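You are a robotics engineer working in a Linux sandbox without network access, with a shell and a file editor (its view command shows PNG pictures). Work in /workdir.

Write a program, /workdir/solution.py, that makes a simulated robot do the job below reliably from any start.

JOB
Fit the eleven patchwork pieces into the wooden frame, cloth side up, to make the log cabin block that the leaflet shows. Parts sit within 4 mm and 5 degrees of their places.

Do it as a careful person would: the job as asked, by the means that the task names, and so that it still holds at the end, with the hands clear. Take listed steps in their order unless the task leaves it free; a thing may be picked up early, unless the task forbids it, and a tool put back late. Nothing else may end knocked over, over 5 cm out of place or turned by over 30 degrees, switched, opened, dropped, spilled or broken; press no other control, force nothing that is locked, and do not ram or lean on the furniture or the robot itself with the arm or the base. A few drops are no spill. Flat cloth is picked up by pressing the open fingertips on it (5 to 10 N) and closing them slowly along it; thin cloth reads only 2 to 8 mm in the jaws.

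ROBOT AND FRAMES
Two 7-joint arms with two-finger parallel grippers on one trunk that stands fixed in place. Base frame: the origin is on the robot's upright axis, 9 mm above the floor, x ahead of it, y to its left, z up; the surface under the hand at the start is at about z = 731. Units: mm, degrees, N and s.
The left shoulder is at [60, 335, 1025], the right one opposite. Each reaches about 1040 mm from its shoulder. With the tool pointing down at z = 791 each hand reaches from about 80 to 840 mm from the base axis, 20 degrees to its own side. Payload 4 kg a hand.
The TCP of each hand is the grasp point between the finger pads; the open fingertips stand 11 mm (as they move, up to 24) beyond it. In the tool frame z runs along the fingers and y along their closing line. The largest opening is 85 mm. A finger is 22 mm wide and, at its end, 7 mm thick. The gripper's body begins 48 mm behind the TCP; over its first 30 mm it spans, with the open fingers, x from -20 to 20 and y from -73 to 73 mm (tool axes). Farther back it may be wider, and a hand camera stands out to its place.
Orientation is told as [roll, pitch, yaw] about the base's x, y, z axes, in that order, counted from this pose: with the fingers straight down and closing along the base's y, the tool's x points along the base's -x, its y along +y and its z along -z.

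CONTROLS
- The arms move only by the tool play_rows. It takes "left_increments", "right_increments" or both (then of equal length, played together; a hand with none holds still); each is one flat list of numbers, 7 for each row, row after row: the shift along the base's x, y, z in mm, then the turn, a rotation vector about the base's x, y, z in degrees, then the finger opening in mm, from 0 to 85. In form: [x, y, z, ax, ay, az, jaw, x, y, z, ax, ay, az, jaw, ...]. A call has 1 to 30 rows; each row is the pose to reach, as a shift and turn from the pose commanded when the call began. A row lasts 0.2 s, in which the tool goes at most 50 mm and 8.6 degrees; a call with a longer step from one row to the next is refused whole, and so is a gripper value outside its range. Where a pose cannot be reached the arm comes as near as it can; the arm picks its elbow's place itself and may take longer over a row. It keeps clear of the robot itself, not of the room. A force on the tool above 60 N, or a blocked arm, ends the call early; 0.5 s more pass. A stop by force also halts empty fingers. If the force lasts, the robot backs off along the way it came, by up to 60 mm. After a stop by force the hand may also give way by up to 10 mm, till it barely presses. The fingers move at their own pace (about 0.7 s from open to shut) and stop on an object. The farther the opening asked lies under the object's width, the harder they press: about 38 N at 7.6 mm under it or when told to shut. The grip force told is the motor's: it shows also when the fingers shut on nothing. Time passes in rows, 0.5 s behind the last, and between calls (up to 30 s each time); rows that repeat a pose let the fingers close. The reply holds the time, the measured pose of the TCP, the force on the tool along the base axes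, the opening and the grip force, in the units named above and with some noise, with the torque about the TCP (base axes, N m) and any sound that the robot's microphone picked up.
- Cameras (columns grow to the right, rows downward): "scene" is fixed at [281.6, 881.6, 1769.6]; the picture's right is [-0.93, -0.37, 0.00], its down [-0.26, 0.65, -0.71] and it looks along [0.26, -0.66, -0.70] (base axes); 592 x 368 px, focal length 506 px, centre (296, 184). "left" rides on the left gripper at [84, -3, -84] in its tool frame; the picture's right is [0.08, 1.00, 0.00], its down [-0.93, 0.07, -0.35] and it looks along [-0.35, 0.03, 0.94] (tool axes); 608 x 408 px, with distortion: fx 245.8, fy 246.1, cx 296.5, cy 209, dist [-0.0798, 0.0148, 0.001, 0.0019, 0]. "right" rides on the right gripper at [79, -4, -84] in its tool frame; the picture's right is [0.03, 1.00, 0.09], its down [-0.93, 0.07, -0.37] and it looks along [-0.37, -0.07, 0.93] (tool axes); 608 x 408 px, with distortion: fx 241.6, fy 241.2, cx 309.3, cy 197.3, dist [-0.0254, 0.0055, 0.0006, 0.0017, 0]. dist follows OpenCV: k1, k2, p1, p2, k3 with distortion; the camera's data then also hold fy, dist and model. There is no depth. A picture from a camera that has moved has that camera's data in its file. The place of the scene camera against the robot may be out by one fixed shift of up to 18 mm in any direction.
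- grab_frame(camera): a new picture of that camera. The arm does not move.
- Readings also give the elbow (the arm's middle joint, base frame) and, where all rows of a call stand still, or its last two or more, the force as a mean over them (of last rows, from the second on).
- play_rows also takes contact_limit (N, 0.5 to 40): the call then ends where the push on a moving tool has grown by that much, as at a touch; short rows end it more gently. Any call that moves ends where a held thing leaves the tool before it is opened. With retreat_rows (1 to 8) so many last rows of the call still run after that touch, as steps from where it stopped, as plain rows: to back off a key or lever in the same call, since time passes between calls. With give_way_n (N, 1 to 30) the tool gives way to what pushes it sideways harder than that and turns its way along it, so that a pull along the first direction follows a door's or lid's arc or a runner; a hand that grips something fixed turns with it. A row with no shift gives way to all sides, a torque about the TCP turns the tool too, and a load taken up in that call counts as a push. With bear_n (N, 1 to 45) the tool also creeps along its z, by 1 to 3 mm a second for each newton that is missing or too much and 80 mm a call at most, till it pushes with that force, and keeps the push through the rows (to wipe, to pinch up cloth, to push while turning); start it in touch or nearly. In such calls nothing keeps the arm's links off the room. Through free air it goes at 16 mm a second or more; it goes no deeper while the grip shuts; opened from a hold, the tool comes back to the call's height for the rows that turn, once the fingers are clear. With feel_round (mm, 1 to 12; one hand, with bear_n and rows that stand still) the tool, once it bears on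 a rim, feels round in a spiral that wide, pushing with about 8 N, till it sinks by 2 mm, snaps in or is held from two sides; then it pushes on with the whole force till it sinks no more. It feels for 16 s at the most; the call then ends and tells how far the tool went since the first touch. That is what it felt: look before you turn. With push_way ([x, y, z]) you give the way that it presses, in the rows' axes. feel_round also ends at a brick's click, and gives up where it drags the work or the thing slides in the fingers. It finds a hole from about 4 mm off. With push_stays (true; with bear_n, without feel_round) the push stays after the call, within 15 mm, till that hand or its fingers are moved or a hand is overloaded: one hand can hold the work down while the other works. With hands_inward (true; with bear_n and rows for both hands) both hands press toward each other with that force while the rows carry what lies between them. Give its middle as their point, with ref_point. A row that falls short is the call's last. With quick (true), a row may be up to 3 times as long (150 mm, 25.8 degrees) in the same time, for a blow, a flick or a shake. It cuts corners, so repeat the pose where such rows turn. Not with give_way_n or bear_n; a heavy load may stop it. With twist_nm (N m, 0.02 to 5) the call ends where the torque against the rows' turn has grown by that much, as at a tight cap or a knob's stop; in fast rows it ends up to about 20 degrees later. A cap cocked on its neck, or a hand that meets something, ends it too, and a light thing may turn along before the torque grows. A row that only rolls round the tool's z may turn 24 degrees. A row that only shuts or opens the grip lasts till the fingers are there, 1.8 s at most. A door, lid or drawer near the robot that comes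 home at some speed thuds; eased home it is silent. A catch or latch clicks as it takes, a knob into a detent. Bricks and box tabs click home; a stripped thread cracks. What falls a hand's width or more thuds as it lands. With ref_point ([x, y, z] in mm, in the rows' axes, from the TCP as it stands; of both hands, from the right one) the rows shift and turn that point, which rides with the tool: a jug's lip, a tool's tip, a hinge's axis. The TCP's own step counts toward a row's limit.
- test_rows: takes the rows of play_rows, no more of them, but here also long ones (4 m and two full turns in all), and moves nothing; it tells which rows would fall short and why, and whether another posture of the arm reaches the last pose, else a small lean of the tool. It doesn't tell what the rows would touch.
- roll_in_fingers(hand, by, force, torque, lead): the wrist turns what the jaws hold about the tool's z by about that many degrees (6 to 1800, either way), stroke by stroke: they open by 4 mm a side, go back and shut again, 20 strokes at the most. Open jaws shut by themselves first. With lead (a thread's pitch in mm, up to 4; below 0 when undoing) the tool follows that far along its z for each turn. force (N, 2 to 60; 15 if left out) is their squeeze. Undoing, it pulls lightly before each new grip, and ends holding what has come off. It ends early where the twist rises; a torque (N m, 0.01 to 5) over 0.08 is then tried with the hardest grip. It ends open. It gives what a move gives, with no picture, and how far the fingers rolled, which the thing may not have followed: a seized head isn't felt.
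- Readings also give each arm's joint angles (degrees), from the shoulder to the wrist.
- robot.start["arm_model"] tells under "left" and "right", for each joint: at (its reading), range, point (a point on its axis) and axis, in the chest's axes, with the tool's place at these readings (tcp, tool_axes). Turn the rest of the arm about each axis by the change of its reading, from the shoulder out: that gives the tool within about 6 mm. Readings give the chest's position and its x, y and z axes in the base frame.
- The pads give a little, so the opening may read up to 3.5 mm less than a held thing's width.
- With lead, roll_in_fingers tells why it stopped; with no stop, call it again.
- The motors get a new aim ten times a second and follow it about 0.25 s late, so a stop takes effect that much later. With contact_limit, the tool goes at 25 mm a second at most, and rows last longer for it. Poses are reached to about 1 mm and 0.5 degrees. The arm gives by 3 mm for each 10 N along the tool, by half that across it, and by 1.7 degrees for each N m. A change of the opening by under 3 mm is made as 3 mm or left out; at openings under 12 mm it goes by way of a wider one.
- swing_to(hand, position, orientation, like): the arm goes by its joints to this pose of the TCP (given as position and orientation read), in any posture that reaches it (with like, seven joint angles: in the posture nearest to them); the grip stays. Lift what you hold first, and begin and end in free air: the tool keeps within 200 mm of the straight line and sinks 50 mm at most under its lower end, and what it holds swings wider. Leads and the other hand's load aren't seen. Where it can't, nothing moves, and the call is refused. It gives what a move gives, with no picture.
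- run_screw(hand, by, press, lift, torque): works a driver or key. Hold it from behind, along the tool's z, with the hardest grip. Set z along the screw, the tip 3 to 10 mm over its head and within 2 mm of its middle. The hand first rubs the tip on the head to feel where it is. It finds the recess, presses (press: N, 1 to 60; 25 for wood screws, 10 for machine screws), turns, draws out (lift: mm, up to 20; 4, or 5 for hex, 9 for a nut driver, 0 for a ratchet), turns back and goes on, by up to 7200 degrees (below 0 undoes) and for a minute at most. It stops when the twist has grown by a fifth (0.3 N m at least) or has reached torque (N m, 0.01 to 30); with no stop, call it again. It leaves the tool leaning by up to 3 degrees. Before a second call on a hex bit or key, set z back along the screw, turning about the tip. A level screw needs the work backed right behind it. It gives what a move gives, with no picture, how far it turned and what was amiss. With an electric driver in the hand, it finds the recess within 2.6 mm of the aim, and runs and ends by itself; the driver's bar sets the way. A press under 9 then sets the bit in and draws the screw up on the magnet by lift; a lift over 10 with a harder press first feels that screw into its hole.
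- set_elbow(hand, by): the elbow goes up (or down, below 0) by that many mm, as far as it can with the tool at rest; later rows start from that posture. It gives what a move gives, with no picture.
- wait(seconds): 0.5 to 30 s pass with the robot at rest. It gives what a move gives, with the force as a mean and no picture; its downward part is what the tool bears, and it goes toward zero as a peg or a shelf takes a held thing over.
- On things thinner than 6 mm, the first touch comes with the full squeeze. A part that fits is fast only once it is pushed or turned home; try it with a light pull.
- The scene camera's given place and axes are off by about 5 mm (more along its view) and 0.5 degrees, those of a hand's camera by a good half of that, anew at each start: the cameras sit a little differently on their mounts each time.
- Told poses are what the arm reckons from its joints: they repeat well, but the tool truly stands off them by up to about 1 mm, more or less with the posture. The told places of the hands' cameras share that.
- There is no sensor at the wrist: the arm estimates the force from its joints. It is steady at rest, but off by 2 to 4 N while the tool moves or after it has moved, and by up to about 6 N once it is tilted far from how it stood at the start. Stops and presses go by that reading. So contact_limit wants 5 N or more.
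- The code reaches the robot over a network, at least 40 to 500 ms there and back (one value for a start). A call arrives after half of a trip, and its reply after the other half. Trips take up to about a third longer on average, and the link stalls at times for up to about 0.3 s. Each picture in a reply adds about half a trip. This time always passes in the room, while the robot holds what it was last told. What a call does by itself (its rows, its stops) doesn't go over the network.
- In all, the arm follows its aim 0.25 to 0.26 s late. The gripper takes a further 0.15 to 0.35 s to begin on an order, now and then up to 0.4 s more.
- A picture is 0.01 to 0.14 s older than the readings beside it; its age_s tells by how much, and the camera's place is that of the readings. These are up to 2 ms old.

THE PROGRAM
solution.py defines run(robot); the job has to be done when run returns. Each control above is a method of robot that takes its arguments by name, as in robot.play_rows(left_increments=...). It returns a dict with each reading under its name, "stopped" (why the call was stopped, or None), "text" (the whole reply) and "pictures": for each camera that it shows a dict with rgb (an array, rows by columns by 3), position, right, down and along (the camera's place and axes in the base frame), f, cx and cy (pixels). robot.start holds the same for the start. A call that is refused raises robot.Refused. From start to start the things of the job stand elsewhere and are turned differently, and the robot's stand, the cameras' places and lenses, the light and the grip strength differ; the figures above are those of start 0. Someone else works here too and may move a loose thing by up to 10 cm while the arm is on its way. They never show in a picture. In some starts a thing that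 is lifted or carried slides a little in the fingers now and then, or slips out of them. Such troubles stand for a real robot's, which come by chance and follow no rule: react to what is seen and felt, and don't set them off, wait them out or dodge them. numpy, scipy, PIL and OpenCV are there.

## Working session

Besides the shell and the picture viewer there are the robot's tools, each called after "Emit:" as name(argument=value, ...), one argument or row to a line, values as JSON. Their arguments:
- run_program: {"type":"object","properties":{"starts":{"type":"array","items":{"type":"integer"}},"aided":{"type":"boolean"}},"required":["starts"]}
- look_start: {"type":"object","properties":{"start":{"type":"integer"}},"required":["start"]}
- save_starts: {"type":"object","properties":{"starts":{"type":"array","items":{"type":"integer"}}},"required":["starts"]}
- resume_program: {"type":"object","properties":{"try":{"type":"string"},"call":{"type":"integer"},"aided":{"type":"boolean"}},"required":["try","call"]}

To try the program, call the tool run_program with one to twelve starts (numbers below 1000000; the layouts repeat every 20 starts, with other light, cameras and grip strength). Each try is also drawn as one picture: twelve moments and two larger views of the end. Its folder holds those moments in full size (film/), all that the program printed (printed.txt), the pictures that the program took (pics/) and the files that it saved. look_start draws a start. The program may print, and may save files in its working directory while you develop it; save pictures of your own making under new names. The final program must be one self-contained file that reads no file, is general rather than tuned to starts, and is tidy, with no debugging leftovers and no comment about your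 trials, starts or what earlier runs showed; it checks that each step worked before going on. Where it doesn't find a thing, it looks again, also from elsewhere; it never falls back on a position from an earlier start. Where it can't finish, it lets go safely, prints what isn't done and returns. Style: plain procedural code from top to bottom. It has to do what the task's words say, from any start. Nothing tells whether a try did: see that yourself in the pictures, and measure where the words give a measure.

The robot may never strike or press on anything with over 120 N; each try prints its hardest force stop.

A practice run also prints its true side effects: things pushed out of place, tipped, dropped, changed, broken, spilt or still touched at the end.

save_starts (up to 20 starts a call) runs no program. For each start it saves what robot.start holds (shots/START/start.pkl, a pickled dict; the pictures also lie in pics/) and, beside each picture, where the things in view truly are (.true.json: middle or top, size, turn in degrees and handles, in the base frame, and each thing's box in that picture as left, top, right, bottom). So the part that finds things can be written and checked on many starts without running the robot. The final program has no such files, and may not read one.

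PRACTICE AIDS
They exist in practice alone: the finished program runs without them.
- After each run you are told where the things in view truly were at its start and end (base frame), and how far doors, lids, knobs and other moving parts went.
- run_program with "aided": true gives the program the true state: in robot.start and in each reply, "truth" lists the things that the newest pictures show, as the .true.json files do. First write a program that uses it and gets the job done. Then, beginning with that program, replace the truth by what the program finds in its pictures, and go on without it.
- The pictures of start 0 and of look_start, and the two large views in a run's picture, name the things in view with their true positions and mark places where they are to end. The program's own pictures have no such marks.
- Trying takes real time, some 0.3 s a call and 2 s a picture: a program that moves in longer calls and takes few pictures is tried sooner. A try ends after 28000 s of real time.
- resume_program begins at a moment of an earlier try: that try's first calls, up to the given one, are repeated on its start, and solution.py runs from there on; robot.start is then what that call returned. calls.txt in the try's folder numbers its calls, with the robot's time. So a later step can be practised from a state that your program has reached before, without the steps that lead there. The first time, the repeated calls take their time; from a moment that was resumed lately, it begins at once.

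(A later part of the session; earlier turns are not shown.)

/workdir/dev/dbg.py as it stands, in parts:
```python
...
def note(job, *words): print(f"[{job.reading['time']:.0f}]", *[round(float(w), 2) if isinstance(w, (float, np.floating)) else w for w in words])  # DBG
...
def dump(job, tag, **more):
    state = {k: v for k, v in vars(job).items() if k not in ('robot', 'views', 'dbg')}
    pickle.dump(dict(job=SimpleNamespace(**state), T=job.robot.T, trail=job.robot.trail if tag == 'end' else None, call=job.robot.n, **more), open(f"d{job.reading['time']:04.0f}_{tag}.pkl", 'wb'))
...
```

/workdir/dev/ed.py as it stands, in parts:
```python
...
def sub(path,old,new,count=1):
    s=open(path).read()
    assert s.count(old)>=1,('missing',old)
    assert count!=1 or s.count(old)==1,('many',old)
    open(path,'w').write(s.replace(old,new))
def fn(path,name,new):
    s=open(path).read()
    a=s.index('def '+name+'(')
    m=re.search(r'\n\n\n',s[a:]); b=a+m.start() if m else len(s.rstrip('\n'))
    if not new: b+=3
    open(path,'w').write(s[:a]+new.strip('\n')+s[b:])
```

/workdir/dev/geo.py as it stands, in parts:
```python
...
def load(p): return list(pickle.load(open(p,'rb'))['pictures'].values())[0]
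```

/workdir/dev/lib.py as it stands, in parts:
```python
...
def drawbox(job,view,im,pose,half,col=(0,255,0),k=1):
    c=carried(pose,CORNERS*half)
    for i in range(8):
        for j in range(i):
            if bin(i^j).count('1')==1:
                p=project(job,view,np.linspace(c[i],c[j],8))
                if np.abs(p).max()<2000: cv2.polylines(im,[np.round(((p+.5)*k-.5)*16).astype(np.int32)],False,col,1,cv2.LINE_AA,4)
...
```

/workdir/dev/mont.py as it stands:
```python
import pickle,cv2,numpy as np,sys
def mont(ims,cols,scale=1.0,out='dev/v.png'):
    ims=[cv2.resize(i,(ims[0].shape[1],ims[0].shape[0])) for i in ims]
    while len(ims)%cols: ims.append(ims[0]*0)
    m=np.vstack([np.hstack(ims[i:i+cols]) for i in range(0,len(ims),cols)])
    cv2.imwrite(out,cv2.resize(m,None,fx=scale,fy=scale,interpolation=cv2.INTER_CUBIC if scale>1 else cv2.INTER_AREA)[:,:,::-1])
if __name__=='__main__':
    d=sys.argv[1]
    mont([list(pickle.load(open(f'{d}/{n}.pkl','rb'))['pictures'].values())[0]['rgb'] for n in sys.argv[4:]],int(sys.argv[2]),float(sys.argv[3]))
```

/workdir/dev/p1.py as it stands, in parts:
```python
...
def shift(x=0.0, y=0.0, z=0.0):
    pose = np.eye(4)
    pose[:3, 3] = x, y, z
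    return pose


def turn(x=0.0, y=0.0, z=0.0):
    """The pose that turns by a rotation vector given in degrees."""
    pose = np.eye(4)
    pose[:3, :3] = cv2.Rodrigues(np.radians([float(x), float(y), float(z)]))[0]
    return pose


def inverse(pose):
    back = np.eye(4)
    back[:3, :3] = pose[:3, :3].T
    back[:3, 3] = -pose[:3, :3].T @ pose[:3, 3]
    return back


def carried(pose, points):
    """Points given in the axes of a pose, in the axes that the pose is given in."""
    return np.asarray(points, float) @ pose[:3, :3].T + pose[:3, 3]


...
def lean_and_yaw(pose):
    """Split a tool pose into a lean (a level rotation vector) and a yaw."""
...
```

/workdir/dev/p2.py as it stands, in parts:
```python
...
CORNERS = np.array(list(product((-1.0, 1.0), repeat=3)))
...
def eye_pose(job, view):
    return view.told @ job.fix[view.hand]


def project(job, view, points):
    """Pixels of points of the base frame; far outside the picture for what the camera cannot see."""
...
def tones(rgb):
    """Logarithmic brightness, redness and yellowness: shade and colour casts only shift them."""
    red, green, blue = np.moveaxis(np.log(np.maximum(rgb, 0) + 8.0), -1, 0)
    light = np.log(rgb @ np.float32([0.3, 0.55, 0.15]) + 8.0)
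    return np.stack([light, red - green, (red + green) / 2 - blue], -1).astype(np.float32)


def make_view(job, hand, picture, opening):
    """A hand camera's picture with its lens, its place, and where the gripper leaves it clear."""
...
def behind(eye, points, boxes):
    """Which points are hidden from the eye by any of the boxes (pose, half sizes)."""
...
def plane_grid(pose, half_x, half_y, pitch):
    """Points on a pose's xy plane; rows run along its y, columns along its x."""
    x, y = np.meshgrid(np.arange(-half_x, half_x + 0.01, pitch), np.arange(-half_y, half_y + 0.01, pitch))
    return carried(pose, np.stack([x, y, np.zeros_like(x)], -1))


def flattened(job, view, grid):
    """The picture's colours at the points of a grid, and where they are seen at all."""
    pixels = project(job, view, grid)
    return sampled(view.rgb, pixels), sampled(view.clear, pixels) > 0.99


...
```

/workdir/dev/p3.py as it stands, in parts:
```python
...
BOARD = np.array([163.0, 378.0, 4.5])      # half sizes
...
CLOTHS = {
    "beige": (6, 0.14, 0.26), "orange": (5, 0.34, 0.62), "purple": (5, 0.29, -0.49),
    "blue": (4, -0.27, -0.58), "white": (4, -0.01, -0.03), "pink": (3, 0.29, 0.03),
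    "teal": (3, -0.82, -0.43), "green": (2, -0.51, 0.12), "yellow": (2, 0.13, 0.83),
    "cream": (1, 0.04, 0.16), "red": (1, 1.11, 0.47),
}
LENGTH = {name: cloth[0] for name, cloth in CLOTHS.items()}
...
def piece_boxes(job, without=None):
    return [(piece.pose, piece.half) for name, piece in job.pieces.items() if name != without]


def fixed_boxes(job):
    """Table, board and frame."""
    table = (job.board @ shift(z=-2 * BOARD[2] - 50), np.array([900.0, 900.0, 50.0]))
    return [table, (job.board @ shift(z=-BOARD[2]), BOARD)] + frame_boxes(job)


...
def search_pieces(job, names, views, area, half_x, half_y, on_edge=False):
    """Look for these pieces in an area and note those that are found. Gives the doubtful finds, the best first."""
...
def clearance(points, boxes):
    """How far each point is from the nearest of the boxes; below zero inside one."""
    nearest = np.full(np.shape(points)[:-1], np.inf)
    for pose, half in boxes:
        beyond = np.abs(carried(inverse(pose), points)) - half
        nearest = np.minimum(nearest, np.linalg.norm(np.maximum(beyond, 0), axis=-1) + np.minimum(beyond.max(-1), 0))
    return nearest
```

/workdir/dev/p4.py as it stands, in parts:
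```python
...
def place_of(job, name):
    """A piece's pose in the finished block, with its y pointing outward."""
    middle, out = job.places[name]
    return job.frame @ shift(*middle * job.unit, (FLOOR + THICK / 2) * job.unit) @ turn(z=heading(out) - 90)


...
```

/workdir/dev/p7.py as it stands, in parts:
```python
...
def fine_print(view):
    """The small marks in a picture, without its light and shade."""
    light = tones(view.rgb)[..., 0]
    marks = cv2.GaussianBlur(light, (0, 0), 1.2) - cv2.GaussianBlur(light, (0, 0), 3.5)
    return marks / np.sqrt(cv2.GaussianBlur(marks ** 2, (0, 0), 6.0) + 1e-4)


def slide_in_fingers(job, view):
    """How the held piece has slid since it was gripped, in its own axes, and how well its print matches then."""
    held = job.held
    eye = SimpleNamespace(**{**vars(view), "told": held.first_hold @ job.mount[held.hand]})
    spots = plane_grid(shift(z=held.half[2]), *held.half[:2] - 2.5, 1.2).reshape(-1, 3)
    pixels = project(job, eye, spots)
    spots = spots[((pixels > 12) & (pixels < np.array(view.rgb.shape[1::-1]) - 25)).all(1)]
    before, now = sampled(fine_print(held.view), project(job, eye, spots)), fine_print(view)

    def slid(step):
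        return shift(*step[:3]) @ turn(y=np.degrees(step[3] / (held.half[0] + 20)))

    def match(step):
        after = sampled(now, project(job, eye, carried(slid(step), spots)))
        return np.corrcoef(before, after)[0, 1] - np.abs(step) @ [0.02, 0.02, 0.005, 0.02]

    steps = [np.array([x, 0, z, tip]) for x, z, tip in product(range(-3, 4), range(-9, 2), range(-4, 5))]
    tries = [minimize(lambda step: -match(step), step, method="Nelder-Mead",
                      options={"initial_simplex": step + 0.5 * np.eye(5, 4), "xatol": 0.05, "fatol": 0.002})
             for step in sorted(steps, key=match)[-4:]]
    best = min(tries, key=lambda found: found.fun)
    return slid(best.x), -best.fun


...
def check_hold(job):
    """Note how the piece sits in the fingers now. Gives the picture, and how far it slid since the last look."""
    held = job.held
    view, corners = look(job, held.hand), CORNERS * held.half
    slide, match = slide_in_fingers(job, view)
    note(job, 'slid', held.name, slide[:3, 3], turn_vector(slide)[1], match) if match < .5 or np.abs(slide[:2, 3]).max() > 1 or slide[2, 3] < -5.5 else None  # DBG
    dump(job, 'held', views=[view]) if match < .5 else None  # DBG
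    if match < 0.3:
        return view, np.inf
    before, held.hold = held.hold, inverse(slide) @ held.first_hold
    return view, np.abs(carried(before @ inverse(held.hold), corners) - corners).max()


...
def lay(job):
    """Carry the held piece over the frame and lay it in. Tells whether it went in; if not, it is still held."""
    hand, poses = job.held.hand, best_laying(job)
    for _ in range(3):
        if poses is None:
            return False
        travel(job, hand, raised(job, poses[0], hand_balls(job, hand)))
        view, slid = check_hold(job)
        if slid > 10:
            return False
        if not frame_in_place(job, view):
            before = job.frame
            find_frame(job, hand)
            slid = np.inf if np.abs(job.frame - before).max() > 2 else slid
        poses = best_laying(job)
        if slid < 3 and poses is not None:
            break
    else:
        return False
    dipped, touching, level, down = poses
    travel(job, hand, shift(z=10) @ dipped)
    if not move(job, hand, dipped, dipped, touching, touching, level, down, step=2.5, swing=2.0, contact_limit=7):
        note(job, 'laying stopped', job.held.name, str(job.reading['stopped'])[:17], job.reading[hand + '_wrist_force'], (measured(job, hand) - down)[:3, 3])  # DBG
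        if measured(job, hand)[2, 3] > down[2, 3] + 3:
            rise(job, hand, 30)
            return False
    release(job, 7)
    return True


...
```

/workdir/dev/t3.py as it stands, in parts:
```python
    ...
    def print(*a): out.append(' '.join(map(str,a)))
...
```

```bash
cd /workdir && cat dev/lib.py dev/trail.py dev/t8.py dev/ed.py; ls runs/017_start71 runs/017_start71/pics | head -60; cat runs/017_start71/printed.txt
```

```text
import sys,pickle,glob,time,os
sys.path.insert(0,'/workdir/dev')
for _p in sorted(glob.glob('/workdir/dev/p[0-9].py')): exec(compile(open(_p).read(),_p,'exec'))
from mont import mont
np.set_printoptions(precision=2,suppress=True,linewidth=200)
def mkjob(d):
    job=SimpleNamespace(mount=d['mount'],shoulder=d['shoulder'],fix={h:np.eye(4) for h in HANDS},unit=32.,felt={},grey={})
    return job
def mkviews(job,d,tags):
    out=[]
    for v in d['V']:
        if v['tag'] in tags:
            w=make_view(job,v['hand'],v['pic'],v['opening']); w.tag=v['tag']; out.append(w)
    return out
def trueframe(d):
    f=d['T']['wooden block frame']; return shift(*f['centre'][:2],f['foot_top_z'][0])@turn(z=f['yaw']+90),f['size'][0]/234*32
def drawbox(job,view,im,pose,half,col=(0,255,0),k=1):
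    c=carried(pose,CORNERS*half)
    for i in range(8):
        for j in range(i):
            if bin(i^j).count('1')==1:
                p=project(job,view,np.linspace(c[i],c[j],8))
                if np.abs(p).max()<2000: cv2.polylines(im,[np.round(((p+.5)*k-.5)*16).astype(np.int32)],False,col,1,cv2.LINE_AA,4)
def truth_of(T,n): return [t for k,t in T.items() if k.startswith(n+' patch')][0]
def err(T,n,pc):
    t=truth_of(T,n); P=pc.pose
    return np.r_[P[:3,3]-t['centre'],wrapped(heading(P[:3,0])-t['yaw'],90 if LENGTH[n]==1 else 180),np.degrees(np.arccos(min(1,P[2,2])))-t['tilt']]
import json
def shotjob(st):
    T={}
    for f in glob.glob(f'/workdir/shots/{st}/pics/*.true.json'):
        d=json.load(open(f)); d=d if isinstance(d,list) else d.get('things',d)
        for t in d: T[t['name']]=t
    s=pickle.load(open(f'/workdir/shots/{st}/start.pkl','rb'))
    job=begin(SimpleNamespace(start=s))
    if 'wooden block frame' not in T: return None,T
    job.frame,job.unit=trueframe(dict(T=T)); job.board=job.frame.copy(); job.leeway=578.
    ref=pickle.load(open('/workdir/runs/005_start0/job2.pkl','rb')); job.places=ref.places
    job.leaflet=(job.board@inverse(ref.board)@ref.leaflet[0]@shift(z=ref.leaflet[1][2]-20),np.array([150.,212,20]))
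    if 'log cabin leaflet' in T:
        tl=T['log cabin leaflet']; job.leaflet=(shift(*tl['centre'])@turn(z=tl['yaw']+90)@shift(-22,0,-2)@turn(y=-62)@shift(z=-17),job.leaflet[1])
    job.clutter=[(job.board@shift(220,-515,156),np.array([145,70,165.])),(job.board@shift(305,450,13),np.array([70,70,23.]))]
    job.pieces={}; job.fitted=[]
    for n in CLOTHS:
        try: t=truth_of(T,n)
        except IndexError: continue
        half=half_sizes(job,n); P=shift(*t['centre'])@turn(z=t['yaw'])
        if t['tilt']>1: P=min(resting(P,half,fixed_boxes(job)),key=lambda r:abs(np.degrees(np.arccos(min(1,r[2,2])))-t['tilt']))
        job.pieces[n]=SimpleNamespace(pose=P,half=half,conviction=1,level=t['tilt']<=1)
    return job,T
from lib import *
for r in sys.argv[1:]:
  for f in sorted(glob.glob(f'/workdir/runs/{r}*/d*end.pkl')):
    d=pickle.load(open(f,'rb')); T=d['T']; job=d['job']; out=[]
    B={}
    if 'pattern' in T: t=T['pattern']; B['binder']=(shift(*t['centre'])@turn(z=t['yaw']),np.array(t['size'])/2)
    B['leaflet']=job.leaflet
    for k,b in B.items():
        g=sorted((round(room(e[2],gripper_balls(e[3]),[b])),round(e[0])) for e in d['trail']); out.append((k,g[:3]))
    J=np.array([e[4] for e in d['trail']]); E=np.array([e[5] for e in d['trail']])
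    print(f.split('/')[-2],out,'j2',J[:,1].min(),'j1',np.abs(J[:,0]).max(),'j3',np.abs(J[:,2]).max(),'elbow y',carried(inverse(job.board),E)[:,1].min().round(),'z',E[:,2].min(),'F',max(np.linalg.norm(e[6]) for e in d['trail']).round())
from lib import *
for f in sorted(glob.glob(f'runs/{sys.argv[1]}*/d*held.pkl')):
    d=pickle.load(open(f,'rb')); job=d['job']; h=job.held; v0,v1=h.view,d['views'][0]; t0,t1=h.truth,d['T'].get(h.name)
    if hasattr(h,'hold0'): h.first_hold=h.hold0
    tr=[carried(h.first_hold@inverse(v.tool),t['centre']) for v,t in ((v0,t0),(v1,t1))]
    t=time.time(); S,m=slide_in_fingers(job,v1); t=time.time()-t
    P1=v1.tool@inverse(h.first_hold)@S; h.hold=inverse(S)@h.first_hold
    boxes = [(pose, half + 2) for pose, half in piece_boxes(job) + [(P1, h.half)]]
    pr=frame_profiles(job, [v1], job.frame, 5, False, boxes); clear = support(job, job.frame, pr, 4.0)[1]
    print(f[9:-9],h.name,'d',(tr[1]-tr[0]).round(1),'tilt',t1['tilt'],round(np.degrees(np.arccos(P1[2,2])),1),'est',S[:3,3].round(1),turn_vector(S)[1].round(1),round(m,2),f'{t:.1f}s','frame',len(clear),clear.mean().round(2),(clear>.3).mean().round(2))
import re
def sub(path,old,new,count=1):
    s=open(path).read()
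    assert s.count(old)>=1,('missing',old)
    assert count!=1 or s.count(old)==1,('many',old)
    open(path,'w').write(s.replace(old,new))
def fn(path,name,new):
    s=open(path).read()
    a=s.index('def '+name+'(')
    m=re.search(r'\n\n\n',s[a:]); b=a+m.start() if m else len(s.rstrip('\n'))
    if not new: b+=3
    open(path,'w').write(s[:a]+new.strip('\n')+s[b:])
runs/017_start71:
calls.txt
d0580_held.pkl
d0581_held.pkl
d0593_held.pkl
d0682_end.pkl
film
film.png
pics
printed.txt
solution.py

runs/017_start71/pics:
000_left.json
000_left.png
000_right.json
000_right.png
000_scene.json
000_scene.png
006_right.json
006_right.png
009_right.json
009_right.png
011_right.json
011_right.png
014_right.json
014_right.png
016_right.json
016_right.png
019_right.json
019_right.png
021_right.json
021_right.png
024_right.json
024_right.png
026_right.json
026_right.png
032_left.json
032_left.png
034_left.json
034_left.png
037_left.json
037_left.png
039_left.json
039_left.png
042_left.json
042_left.png
044_left.json
044_left.png
047_left.json
047_left.png
049_left.json
049_left.png
058_right.json
058_right.png
061_right.json
061_right.png
065_right.json
065_right.png
069_right.json
[86] bearings 0.82 34.08 [633.4 -75.  747.7] missing ['cream'] ('binder out by', 58)
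[288] indirect white grasp ('left', 0, 0) slide None
[297] set aside white [  0.6 250.   27. ]
[485] indirect yellow grasp ('left', 5, 4) slide None
[496] set aside yellow [ -9.8 198.1  31.1]
[580] slid cream [-0.   0.   2.5] -6.14 0.37
[581] slid cream [0.  0.  2.6] -6.78 0.36
[588] laying stopped cream stopped in row 19 [-2.3, -0.6, -2.3] [-0.2  0.1 11.4]
[589] set aside cream [ -3.  200.   31.4]
[593] slid cream [-0.   0.1  2. ] -5.61 0.47
All eleven pieces are fitted.
```

```bash
cd /workdir && cat dev/mont.py; cat runs/017_start71/pics/021_right.json | head -c 900; cat > dev/t9.py <<'E'
from lib import *
from PIL import Image
def loadviews(job,folder,upto):
    out=[]
    for f in sorted(glob.glob(folder+'/pics/*.json')):
        b=os.path.basename(f)[:-5]
        if 'true' in b: continue
        n,h=b.split('_')
        if h=='scene' or not 0<int(n)<=upto: continue
        p=json.load(open(f)); p['rgb']=np.array(Image.open(f[:-5]+'.png').convert('RGB'))
        out.append(make_view(job,h,p,85.)); out[-1].tag=b
    return out
if __name__=='__main__':
    folder=f'runs/{sys.argv[1]}'
    d=pickle.load(open(glob.glob(folder+'/d*end.pkl')[0],'rb')); job=d['job']; T=d['T']
    V=loadviews(job,folder,56); t=T['pattern']; print(t, job.clutter)
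    ims=[]
    for v in V[:9]:
        im=v.rgb.astype(np.uint8).copy()
        drawbox(job,v,im,shift(*t['centre'])@turn(z=t['yaw']),np.array(t['size'])/2)
        for b in job.clutter: drawbox(job,v,im,*b,(255,0,0))
        ims.append(im)
    Image.fromarray(np.vstack([np.hstack(ims[3*i:3*i+3]) for i in range(3)])).resize((1368,918)).save('dev/v.png')
E
export OMP_NUM_THREADS=1; python3 dev/t9.py 017_start71
```

```text
import pickle,cv2,numpy as np,sys
def mont(ims,cols,scale=1.0,out='dev/v.png'):
    ims=[cv2.resize(i,(ims[0].shape[1],ims[0].shape[0])) for i in ims]
    while len(ims)%cols: ims.append(ims[0]*0)
    m=np.vstack([np.hstack(ims[i:i+cols]) for i in range(0,len(ims),cols)])
    cv2.imwrite(out,cv2.resize(m,None,fx=scale,fy=scale,interpolation=cv2.INTER_CUBIC if scale>1 else cv2.INTER_AREA)[:,:,::-1])
if __name__=='__main__':
    d=sys.argv[1]
    mont([list(pickle.load(open(f'{d}/{n}.pkl','rb'))['pictures'].values())[0]['rgb'] for n in sys.argv[4:]],int(sys.argv[2]),float(sys.argv[3]))
{"position": [651.8, -344.3, 1042.0], "right": [0.4656, 0.8837, 0.0482], "down": [0.7803, -0.4357, 0.4487], "along": [0.4175, -0.1712, -0.8924], "f": 227.5, "cx": 322.2, "cy": 194.9, "fy": 227.5, "dist": [-0.0433, 0.0195, 0.0009, 0.0005, 0], "model": "radial", "age_s": 0.089}{'name': 'pattern binder', 'centre': [889.0, -610.0, 891.0], 'size': [80.0, 297.0, 303.0], 'yaw': -89.0, 'tilt': 0, 'foot_top_z': [739.0, 1043.0]} [(array([[   1.  ,   -0.02,    0.  ,  928.98],
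       [   0.02,    1.  ,    0.  , -672.25],
       [   0.  ,    0.  ,    1.  ,  913.64],
       [   0.  ,    0.  ,    0.  ,    1.  ]]), array([129.5, 107. , 175. ]))]
```

View /workdir/dev/v.png

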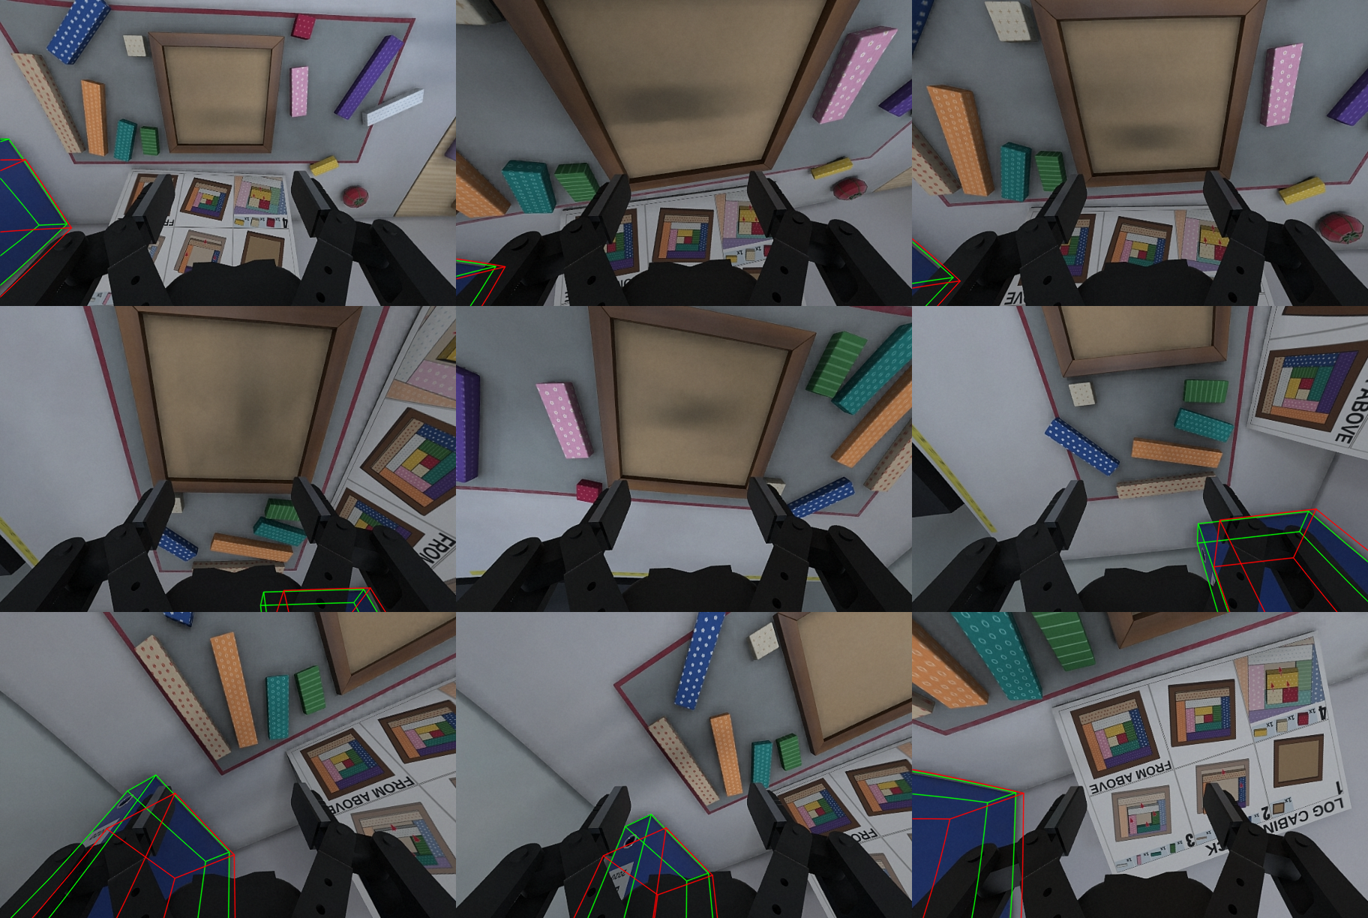

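```bash
cd /workdir && cat > dev/e.py <<'E'
from ed import *
fn('dev/p3.py','find_clutter','''
def find_clutter(job, views):
    """Note where other things stand beside the board: whatever no view shows as bare table."""
    pitch = 5.0
    grid = plane_grid(job.board @ shift(50, 0, -2 * BOARD[2]), 350, 700, pitch)
    bare, coloured = np.zeros(grid.shape[:2], bool), np.zeros(grid.shape[:2], bool)
    known = [(pose, half + 6) for pose, half in fixed_boxes(job)[1:] + piece_boxes(job) + [job.leaflet]]
    for view in views:
        rgb, seen = flattened(job, view, grid)
        free = ~behind(eye_pose(job, view)[:3, 3], grid, known)
        strength = np.linalg.norm((tones(rgb) - job.grey[view.hand])[..., 1:], axis=-1)
        blobs = cv2.morphologyEx((seen & free & (strength > 0.35)).astype(np.uint8), cv2.MORPH_OPEN, np.ones((3, 3)))
        # This fills in labels, and what the fingers hide.
        blobs = cv2.morphologyEx(blobs, cv2.MORPH_CLOSE, np.ones((25, 25))) > 0
        bare |= seen & free & (strength < 0.22) & ~blobs
        coloured |= free & blobs
    taken = cv2.morphologyEx((coloured & ~bare).astype(np.uint8), cv2.MORPH_OPEN, np.ones((7, 7)))
    count, labels, stats, _ = cv2.connectedComponentsWithStats(taken)
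    job.clutter = []
    job.dbg = bare, coloured, taken  # DBG
    for label in range(1, count):
        (x, y), (length, width), angle = cv2.minAreaRect(grid[labels == label][:, :2].astype(np.float32))
        height = 60.0 if stats[label, cv2.CC_STAT_AREA] * pitch ** 2 < 9000 else 350.0
        if min(length, width) > 1.6 * job.unit:
            job.clutter.append((shift(x, y, grid[0, 0, 2] + height / 2) @ turn(z=angle),
                                np.array([length + 24, width + 24, height]) / 2))
''')
E
PYTHONPATH=dev python3 dev/e.py; cat > dev/t10.py <<'E'
from t9 import *
from multiprocessing import Pool
def one(folder):
    d=pickle.load(open(glob.glob(folder+'/d*end.pkl')[0],'rb')); job=d['job']; T=d['T']
    calls=open(folder+'/calls.txt').read().splitlines()
    n=[i for i,l in enumerate(calls) if 'contact_limit' in l]
    V=loadviews(job,folder,55); job.frame=job.first_frame
    c=folder+'/pieces0.pkl'
    if os.path.exists(c): job.pieces=pickle.load(open(c,'rb'))
    else:
        job.pieces={}; job.fitted=[]; search_pieces(job, list(CLOTHS), V, job.board, 300, 540); pickle.dump(job.pieces,open(c,'wb'))
    find_clutter(job,V); t=T.get('pattern')
    cs=carried(shift(*t['centre'])@turn(z=t['yaw']),CORNERS*t['size']/2*[1,1,.5])[::2]
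    cs=cs[np.argsort(cs[:,0]-.5*cs[:,1])]
    s=f"{folder[5:]} {len(V)} {clearance(cs,job.clutter).round()} "+' '.join(f"{carried(inverse(job.board),p[:3,3])[:2].round()}{(2*h).round()}" for p,h in job.clutter)
    b,c,k=job.dbg
    return s,np.dstack([k*255,b*120,c*200]).astype(np.uint8)
R=Pool(8).map(one,sorted(glob.glob('runs/01[67]*')))
for s,_ in R: print(s)
mont([i for _,i in R],6,1.4)
E
export OMP_NUM_THREADS=1; nproc; time python3 dev/t10.py
```

```text
1
016_start18 17 [  2. -18.   3. -47.] [ 238. -577.][349. 269. 350.]
016_start2 17 [ -4. -17.   5. -66.] [ 235. -585.][254. 354. 350.] [370. 467.][89. 84. 60.]
016_start7 17 [ -7. -12.   2. -43.] [ 250. -585.][324. 254. 350.] [363. 443.][99. 99. 60.]
017_start60 17 [  5. -18.  10. -37.] [ 255. -563.][299. 314. 350.] [365. 527.][89. 94. 60.]
017_start61 17 [ -2. -11.   5. -70.] [ 233. -595.][234. 359. 350.] [358. 653.][119.  99.  60.]
017_start64 17 [  4.  -8.  -3. -48.] [ 250. -594.][222. 357. 350.] [340. 527.][104.  79.  60.]
017_start65 17 [  8.  -6. -11. -52.] [ 240. -597.][344. 229. 350.]
017_start66 17 [ -2.  -6. -16. -38.] [ 243. -610.][204. 339. 350.]
017_start69 17 [ -3.  -6. -23. -41.] [ 237. -600.][349. 224. 350.]
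017_start70 17 [  5.  -6. -30. -64.] [ 243. -597.][339. 229. 350.] [363. 433.][99. 79. 60.]
017_start71 17 [  7.  -7.   5. -20.] [ 250. -610.][324. 204. 350.]
real	0m44.469s
user	1m26.585s
sys	0m0.842s
```

View /workdir/dev/v.png

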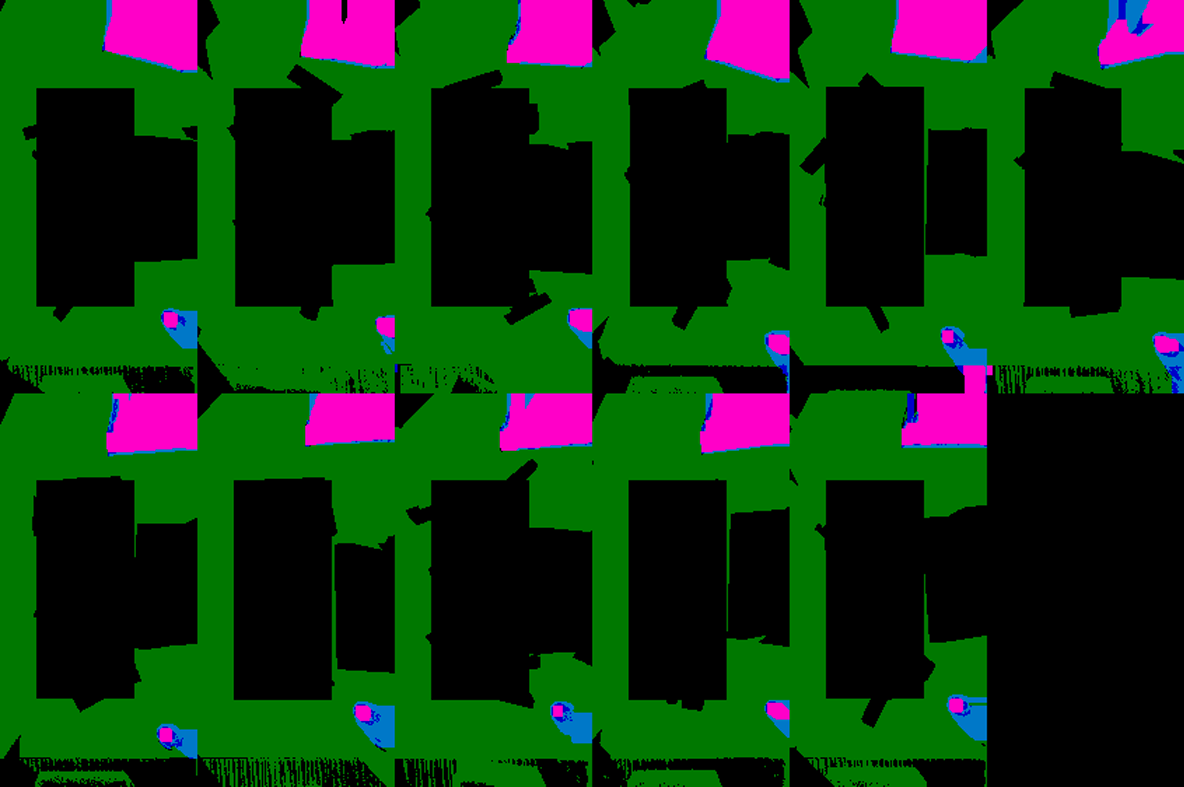

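```bash
cd /workdir && cat > dev/e.py <<'E'
from ed import *
sub('dev/p3.py',"connectedComponentsWithStats(taken)","connectedComponentsWithStats(cv2.dilate(taken, np.ones((1, 7))))")
E
PYTHONPATH=dev python3 dev/e.py; export OMP_NUM_THREADS=1; python3 dev/t10.py | cut -c1-60; python3 dev/t8.py 017; ls runs/*/d*held.pkl | wc -l;  cat > dev/t11.py <<'E'
from lib import *
ims=[]
for f in sorted(glob.glob(f'runs/017*/d*held.pkl')):
    d=pickle.load(open(f,'rb')); job=d['job']; h=job.held; v0,v1=h.view,d['views'][0]
    eye = SimpleNamespace(**{**vars(v1), "told": h.first_hold @ job.mount[h.hand]})
    c=project(job,eye,np.array([0,0,h.half[2]])).astype(int)
    for v in (v0,v1):
        im=v.rgb.astype(np.uint8).copy()
        ims.append(cv2.resize(im[c[1]-55:c[1]+55,c[0]-55:c[0]+55],None,fx=2,fy=2))
mont(ims,6)
E
python3 dev/t11.py
```

```text
016_start18 17 [-13. -33.   3. -47.] [ 230. -577.][364. 269.
016_start2 17 [-19. -32.   5. -66.] [ 228. -585.][254. 369. 
016_start7 17 [-16. -27.   2. -43.] [ 243. -585.][339. 254. 
017_start60 17 [-10. -33.  10. -37.] [ 248. -563.][299. 329.
017_start61 17 [-17. -26.   5. -70.] [ 225. -595.][234. 374.
017_start64 17 [  1. -23.  -3. -50.] [ 242. -593.][226. 374.
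017_start65 17 [  8. -21. -11. -52.] [ 233. -597.][359. 229.
017_start66 17 [ -2. -21. -16. -38.] [ 235. -610.][204. 354.
017_start69 17 [ -3. -21. -23. -41.] [ 230. -600.][364. 224.
017_start70 17 [  5. -21. -30. -64.] [ 235. -597.][354. 229.
017_start71 17 [  7. -22.   5. -20.] [ 243. -610.][339. 204.
start64/d0636 cream d [-0.7  0.6 -0.8] tilt 14 13.7 est [0.  0.  3.9] -0.0 0.26 0.1s frame 20 0.99 1.0
start64/d0641 cream d [-0.1  0.1 -0.4] tilt 0 0.2 est [ 0.  -0.2 -0.9] -0.0 0.44 0.1s frame 11 0.97 1.0
start64/d0662 cream d [-0.3  0.5  0.6] tilt 14 14.0 est [0.  0.  0.1] -0.1 0.41 0.1s frame 20 1.0 1.0
start65/d0539 cream d [0.3 1.1 0. ] tilt 14 15.3 est [ 0.   0.1 -0.4] 1.4 0.43 0.1s frame 27 0.96 1.0
start71/d0580 cream d [-1.4 -1.6 -0.6] tilt 12 18.3 est [-0.   0.   2.5] -6.1 0.37 0.1s frame 22 0.85 1.0
start71/d0581 cream d [-1.7 -1.6 -0.8] tilt 6 12.7 est [0.  0.  2.6] -6.8 0.36 0.1s frame 22 0.84 1.0
start71/d0593 cream d [-0.6 -1.8  0.1] tilt 7 1.2 est [-0.   0.1  2. ] -5.6 0.47 0.1s frame 9 0.66 1.0
25
```

View /workdir/dev/v.png

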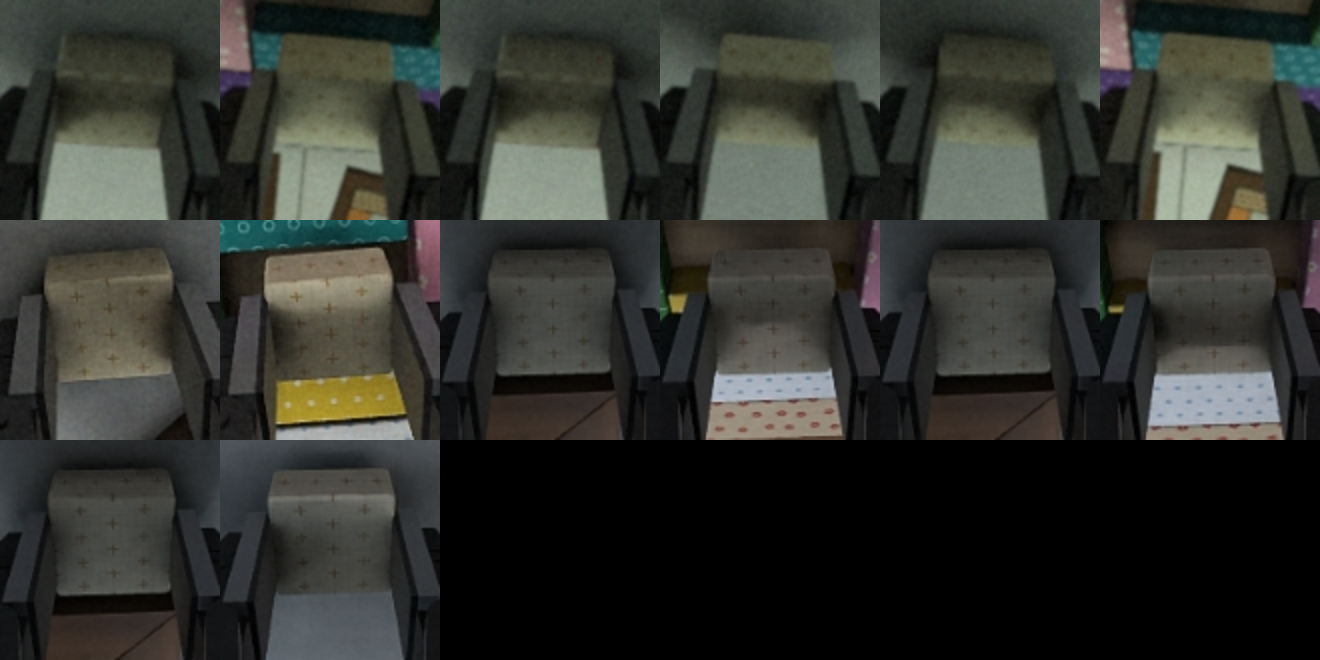

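```bash
cd /workdir && export OMP_NUM_THREADS=1; python3 dev/t8.py 0 2>&1| cut -c1-110 > /tmp/a.txt; cat > dev/e.py <<'E'
from ed import *
sub('dev/p7.py','''    light = tones(view.rgb)[..., 0]
    marks = cv2.GaussianBlur(light, (0, 0), 1.2) - cv2.GaussianBlur(light, (0, 0), 3.5)
    return marks / np.sqrt(cv2.GaussianBlur(marks ** 2, (0, 0), 6.0) + 1e-4)
''','''    light = cv2.GaussianBlur(view.rgb.mean(-1), (0, 0), 1.1)
    marks = light / (cv2.medianBlur(np.round(light).astype(np.uint8), 15) + 0.01) - 1
    return marks / np.sqrt(cv2.GaussianBlur(marks ** 2, (0, 0), 6.0) + 1e-4)
''')
sub('dev/p7.py','np.abs(step) @ [0.02, 0.02, 0.005, 0.02]','np.abs(step) @ [0.02, 0.02, 0.005, 0.02] - 0.2 * max(step[2], 0)')
sub('dev/p7.py','range(-9, 2)','range(-9, 1)')
E
PYTHONPATH=dev python3 dev/e.py; python3 dev/t8.py 0 2>&1 | sed 's/.*est/NEW/; s/frame.*//' > /tmp/b.txt; paste <(sed 's/frame.*//' /tmp/a.txt) /tmp/b.txt
```

```text
start7/d0184 beige d [ 0.2 -0.  -0.4] tilt 4 3.7 est [0. 0. 0.] 0.0 0.9 0.2s 	NEW [0. 0. 0.] 0.0 0.87 0.2s 
start7/d0280 orange d [ 0.2  0.1 -3.9] tilt 1 0.5 est [ 0.1 -0.  -4. ] 2.0 0.73 0.2s 	NEW [ 0.1 -0.  -4. ] 2.0 0.78 0.2s 
start7/d0283 orange d [-0.2  0.3 -3.8] tilt 2 1.6 est [ 0.   0.  -3.9] 2.3 0.73 0.2s 	NEW [ 0.  -0.  -3.9] 2.2 0.78 0.2s 
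start7/d0348 purple d [ 0.4 -0.1 -0.6] tilt 5 4.5 est [0. 0. 0.] 0.0 0.83 0.2s 	NEW [0. 0. 0.] 0.0 0.86 0.2s 
start7/d0404 blue d [-0.1  0.  -0. ] tilt 5 4.7 est [0. 0. 0.] 0.0 0.96 0.2s 	NEW [0. 0. 0.] 0.0 0.97 0.2s 
start7/d0460 white d [ 0.2 -0.5  0.3] tilt 5 4.7 est [0. 0. 0.] 0.0 0.89 0.2s 	NEW [0. 0. 0.] 0.0 0.85 0.2s 
start8/d0109 beige d [0.5 0.8 0.1] tilt 4 4.2 est [0. 0. 0.] 0.0 0.9 0.2s 	NEW [0. 0. 0.] 0.0 0.9 0.2s 
start8/d0170 orange d [ 0.2  0.6 -0.1] tilt 2 2.0 est [0. 0. 0.] 0.0 0.88 0.2s 	NEW [0. 0. 0.] 0.0 0.88 0.2s 
start8/d0216 purple d [-0.5 -0.1 -0.8] tilt 3 2.4 est [0. 0. 0.] 0.0 0.84 0.2s 	NEW [0. 0. 0.] 0.0 0.89 0.2s 
start8/d0258 blue d [ 0.2  0.8 -0.4] tilt 5 4.7 est [0. 0. 0.] 0.0 0.98 0.2s 	NEW [0. 0. 0.] 0.0 0.99 0.2s 
start8/d0304 white d [ 0.3 -0.4 -0.6] tilt 5 5.0 est [0. 0. 0.] 0.0 0.83 0.1s 	NEW [-0.  0. -0.] -0.0 0.84 0.2s 
start8/d0341 pink d [ 0.4  0.2 -4.1] tilt 6 5.7 est [-0.   0.  -4.2] -0.0 0.74 0.1s 	NEW [ 0.  -0.  -4.1] 0.1 0.83 0.2s 
start8/d0343 pink d [ 1.   0.2 -3.7] tilt 7 6.4 est [-0.   0.  -4.1] -0.0 0.76 0.1s 	NEW [-0.  -0.  -4.1] 0.0 0.83 0.2s 
start8/d0385 teal d [-0.5 -0.5 -0. ] tilt 6 5.7 est [0. 0. 0.] 0.0 0.92 0.1s 	NEW [0. 0. 0.] 0.0 0.94 0.1s 
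start8/d0423 green d [-0.8 -0.7  0. ] tilt 8 7.6 est [0. 0. 0.] 0.0 0.94 0.1s 	NEW [0. 0. 0.] 0.0 0.95 0.1s 
start8/d0469 yellow d [ 0.   0.6 -2.6] tilt 8 7.7 est [-0.  -0.  -2.8] -0.0 0.63 0.1s 	NEW [-0.  -0.  -2.9] -0.0 0.84 0.1s 
start8/d0558 cream d [ 0.9 -0.  -1.8] tilt 13 13.8 est [ 0.   0.  -1.4] 0.2 0.54 0.1s 	NEW [-0.   0.  -1.4] -0.0 0.69 0.1s 
start8/d0601 red d [0.2 0.  0.2] tilt 19 19.2 est [ 0.  -0.   0.1] 0.0 0.79 0.1s 	NEW [ 0.  -0.  -0.1] 0.0 0.86 0.1s 
start64/d0636 cream d [-0.7  0.6 -0.8] tilt 14 13.7 est [0.  0.  3.9] -0.0 0.26 0.1s 	NEW [ 0.  -0.2 -0. ] 1.3 0.25 0.1s 
start64/d0641 cream d [-0.1  0.1 -0.4] tilt 0 0.2 est [ 0.  -0.2 -0.9] -0.0 0.44 0.1s 	NEW [-0.  -0.5 -0.4] -0.0 0.54 0.1s 
start64/d0662 cream d [-0.3  0.5  0.6] tilt 14 14.0 est [0.  0.  0.1] -0.1 0.41 0.1s 	NEW [ 0.   0.1 -0. ] 0.0 0.48 0.1s 
start65/d0539 cream d [0.3 1.1 0. ] tilt 14 15.3 est [ 0.   0.1 -0.4] 1.4 0.43 0.1s 	NEW [ 0.  0. -0.] 0.0 0.51 0.1s 
start71/d0580 cream d [-1.4 -1.6 -0.6] tilt 12 18.3 est [-0.   0.   2.5] -6.1 0.37 0.1s 	NEW [ 0.  0. -0.] -0.0 0.54 0.1s 
start71/d0581 cream d [-1.7 -1.6 -0.8] tilt 6 12.7 est [0.  0.  2.6] -6.8 0.36 0.1s 	NEW [-0.   0.2 -0. ] -0.0 0.48 0.1s 
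start71/d0593 cream d [-0.6 -1.8  0.1] tilt 7 1.2 est [-0.   0.1  2. ] -5.6 0.47 0.1s 	NEW [ 0.   0.2 -0. ] -0.1 0.56 0.1s 
```

```bash
cd /workdir && cat > dev/e.py <<'E'
from ed import *
sub('dev/p7.py','    if match < 0.3:\n','    if match < (0.15 if LENGTH[held.name] == 1 else 0.3):\n')
sub('dev/p7.py','''        if poses is None:
            return False
''','''        if poses is None:
            note(job, 'no laying')  # DBG
            return False
''')
sub('dev/p7.py','''            before = job.frame
''','''            before = job.frame
            note(job, 'frame not in place')  # DBG
''')
E
PYTHONPATH=dev python3 dev/e.py; for s in 60 64 66; do cat runs/017_start$s/printed.txt; done; tail -32 runs/017_start60/calls.txt | cut -c1-150
```

```text
[86] bearings 0.81 31.97 [687.5 -59.2 739.8] missing ['blue'] ('binder out by', 10)
[115] doubtful blue [ 578.1 -220.5  747.8] 0.95 ('true', [578.0, -220.0, 748.0], 147.0, 0)
[263] laying stopped blue stopped in row 14 [2.9, 0.0, 0.0] [-0.1 -0.4 10.3]
[264] set aside blue [ -75.6 -175.    27.8]
[408] not there any more teal 0.0 [0. 0. 0.] ('true', [678.0, -227.0, 748.0], 161.0, 0)
[413] sight teal right 0.0 [ 9.7 14.   0. ] True ('true', [678.0, -227.0, 748.0], 161.0, 0)
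[461] indirect green grasp ('left', 10, 8) slide None
[472] set aside green [-84.5 171.2  32. ]
[647] laying stopped red stopped in row 22 [0.3, 4.0, 0.1] [0.1 0.8 4.5]
[648] set aside red [-78.2 175.   34. ]
[679] laying stopped red stopped in row 22 [-1.9, 3.2, 0.4] [0.2 1.  5.1]
[680] set aside red [-77.6 175.   34.3]
All eleven pieces are fitted.
[87] bearings 0.8 30.24 [710.  112.5 740.1] missing [] ('binder out by', 2)
[109] indirect beige grasp ('right', 0, 0) slide None
[118] set aside beige [-200.  -309.8   17.9]
[179] indirect orange grasp ('left', 0, 0) slide None
[191] set aside orange [-145.3  333.1   17.9]
[487] confirm teal -0.13 0.97 [ 0.7 -1.4 -0.   3.2] [ 0.3 -1.9  0.6  0.   0.1  0.4]
[533] confirm green 0.47 0.5 [-1.3  0.9 -0.   0.2] [-0.4  0.1  0.6  0.  -0.4 -0. ]
[558] no push for yellow
[566] confirm yellow 0.44 0.99 [  1.2 -13.3  -0.    0.3] [  1.9 -13.1   0.6   0.   -0.3   0.6]
[578] corrected yellow [  1.5 -12.9  -0.    0.6]
[597] indirect cream grasp ('right', 0, 0) slide None
[606] set aside cream [-121.8 -175.    28.2]
[636] slid cream [0.  0.  3.9] -0.01 0.26
[636] set aside cream [-106.7 -175.    34.5]
[641] slid cream [ 0.  -0.2 -0.9] -0.02 0.44
[662] slid cream [0.  0.  0.1] -0.14 0.41
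All eleven pieces are fitted.
[97] bearings 0.85 33.39 [667.2 -59.3 741.5] missing [] ('binder out by', -2)
[126] set aside beige [-200.    20.7   22.4]
[147] sight beige right 0.75 [0.2 1.1 0. ] True ('true', [468.0, -46.0, 742.0], -93.0, 0)
[292] not there any more blue 0.0 [0.1 0.1 0.1 0.1] ('true', [653.0, 224.0, 751.0], -3.0, 0)
[299] sight blue left 0.0 [-13.8 -16.7   0. ] True ('true', [653.0, 224.0, 751.0], -3.0, 0)
All eleven pieces are fitted.
372 671.6 s grab_frame
373 673.5 s play_rows
374 678.7 s play_rows
375 680.0 s play_rows
376 683.5 s play_rows
377 683.6 s grab_frame
378 685.5 s play_rows
379 686.9 s play_rows
380 688.0 s play_rows
381 691.5 s play_rows
382 691.6 s grab_frame
383 695.2 s play_rows
384 695.2 s grab_frame
385 696.2 s play_rows
386 697.8 s play_rows
387 699.4 s play_rows
388 699.4 s grab_frame
389 700.6 s play_rows
390 703.0 s play_rows
391 703.0 s grab_frame
392 705.1 s play_rows
393 710.1 s play_rows
394 711.5 s play_rows
395 712.6 s play_rows
396 714.4 s play_rows
397 717.0 s play_rows
398 718.3 s play_rows
399 720.3 s play_rows
400 720.3 s grab_frame
401 727.0 s play_rows
402 728.0 s play_rows
403 729.6 s play_rows
```

```bash
cd /workdir && export OMP_NUM_THREADS=1; cat > dev/t12.py <<'E'
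from lib import *
np.set_printoptions(precision=1)
d=pickle.load(open(glob.glob(f'runs/{sys.argv[1]}/d*end.pkl')[0],'rb')); job=d['job']; name=sys.argv[2]
P=inverse(place_of(job,name))
for e in d['trail']:
    if any(float(a)-9<e[0]<float(a)+1 for a in sys.argv[3:]):
        print(round(e[0],1),e[1],len(e[2]),'F',e[6],str(e[7])[:150],'meas',(P@e[8])[:3,3],lean_and_yaw(P@e[8]))
        if len(e[2])>14 and e[7]:
            for p in e[2][::2]: print('    ',(P@p)[:3,3],lean_and_yaw(P@p)[0])
E
python3 dev/t12.py 017_start60 red 647 710;  python3 dev/t12.py 017_start60 blue 263
```

```text
640.3 left 9 F [-0.3, 0.8, -0.2] None meas [ 6.3 -7.4 61.2] (array([21.3, 12.6]), np.float64(87.62967738969883))
642.0 left 5 F [1.0, 0.8, 1.0] None meas [ 6.2 -7.  53.3] (array([21.3, 12.6]), np.float64(87.62967738969883))
647.1 left 22 F [0.3, 4.0, 0.1] stopped in row 22 (left hand): the force on the tool changed by as much as was asked; the commanded pose now lies on the row's line, as far along as t meas [ 1.8 -4.5 38.8] (array([8.1, 0.3]), np.float64(89.97589232812471))
     [ 6.  -7.2 51. ] [21.3 12.4]
     [ 6.  -7.3 47. ] [21.3 12.4]
     [ 6.  -7.3 43. ] [21.3 12.4]
     [ 7.4 -8.7 43. ] [21.3 12.4]
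     [ 10.3 -11.6  43. ] [21.3 12.4]
     [  9.5 -10.9  42.5] [19.9 11.2]
     [ 8.  -9.5 41.5] [17.3  8.7]
     [ 6.5 -8.  40.5] [14.6  6.3]
     [ 4.9 -6.6 39.6] [12.   3.8]
     [ 3.4 -5.2 38.6] [9.4 1.3]
     [ 2.6 -4.5 36.1] [ 8.1 -0. ]
703.0 left 9 F [0.9, 0.9, 2.5] None meas [ 6.7 -7.6 62.2] (array([21.3, 12.3]), np.float64(87.28021656802225))
705.1 left 7 F [1.1, -0.7, 1.0] None meas [ 6.4 -7.1 54.1] (array([21.2, 12.3]), np.float64(87.26763601969948))
710.1 left 22 F [0.4, 3.5, 1.8] None meas [ 1.7 -4.  34.7] (array([ 8., -0.]), np.float64(89.95465037139418))
254.3 right 3 F [2.7, 0.3, 0.6] None meas [ -90.9 -254.9   53.3] (array([ 0. , -0.1]), np.float64(153.25472690628632))
257.1 right 11 F [0.9, 0.5, 0.7] None meas [  1.2 -17.   55.9] (array([-0. , -4.8]), np.float64(179.65464590815927))
259.4 right 7 F [0.1, 1.4, -2.7] None meas [  1.9 -17.1  46.5] (array([-0. , -4.8]), np.float64(179.65464590815927))
262.7 right 17 F [2.9, 0.0, 0.0] stopped in row 14 (right hand): the force on the tool changed by as much as was asked; the commanded pose now lies on the row's line, as far along as  meas [ -0.8 -17.6  30.2] (array([ 0.3, -0.1]), np.float64(179.75490192856194))
     [  1.6 -17.2  44.1] [-0.  -4.6]
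     [  1.6 -17.3  40.1] [-0.  -4.6]
     [  1.6 -17.3  36. ] [-0.  -4.6]
     [ -0.6 -17.3  36. ] [-0.  -4.6]
     [ -2.7 -17.3  36. ] [-0.  -4.6]
     [ -1.4 -17.3  32.7] [-0.  -1.5]
     [ -0.7 -17.3  28.8] [-0. -0.]
     [ -0.7 -17.3  24.3] [-0. -0.]
     [ -0.7 -17.3  19.8] [-0. -0.]
263.9 right 3 F [2.5, -0.7, -1.7] None meas [ -0.9 -17.4  60.9] (array([ 0.2, -0.1]), np.float64(179.7548144518193))
```

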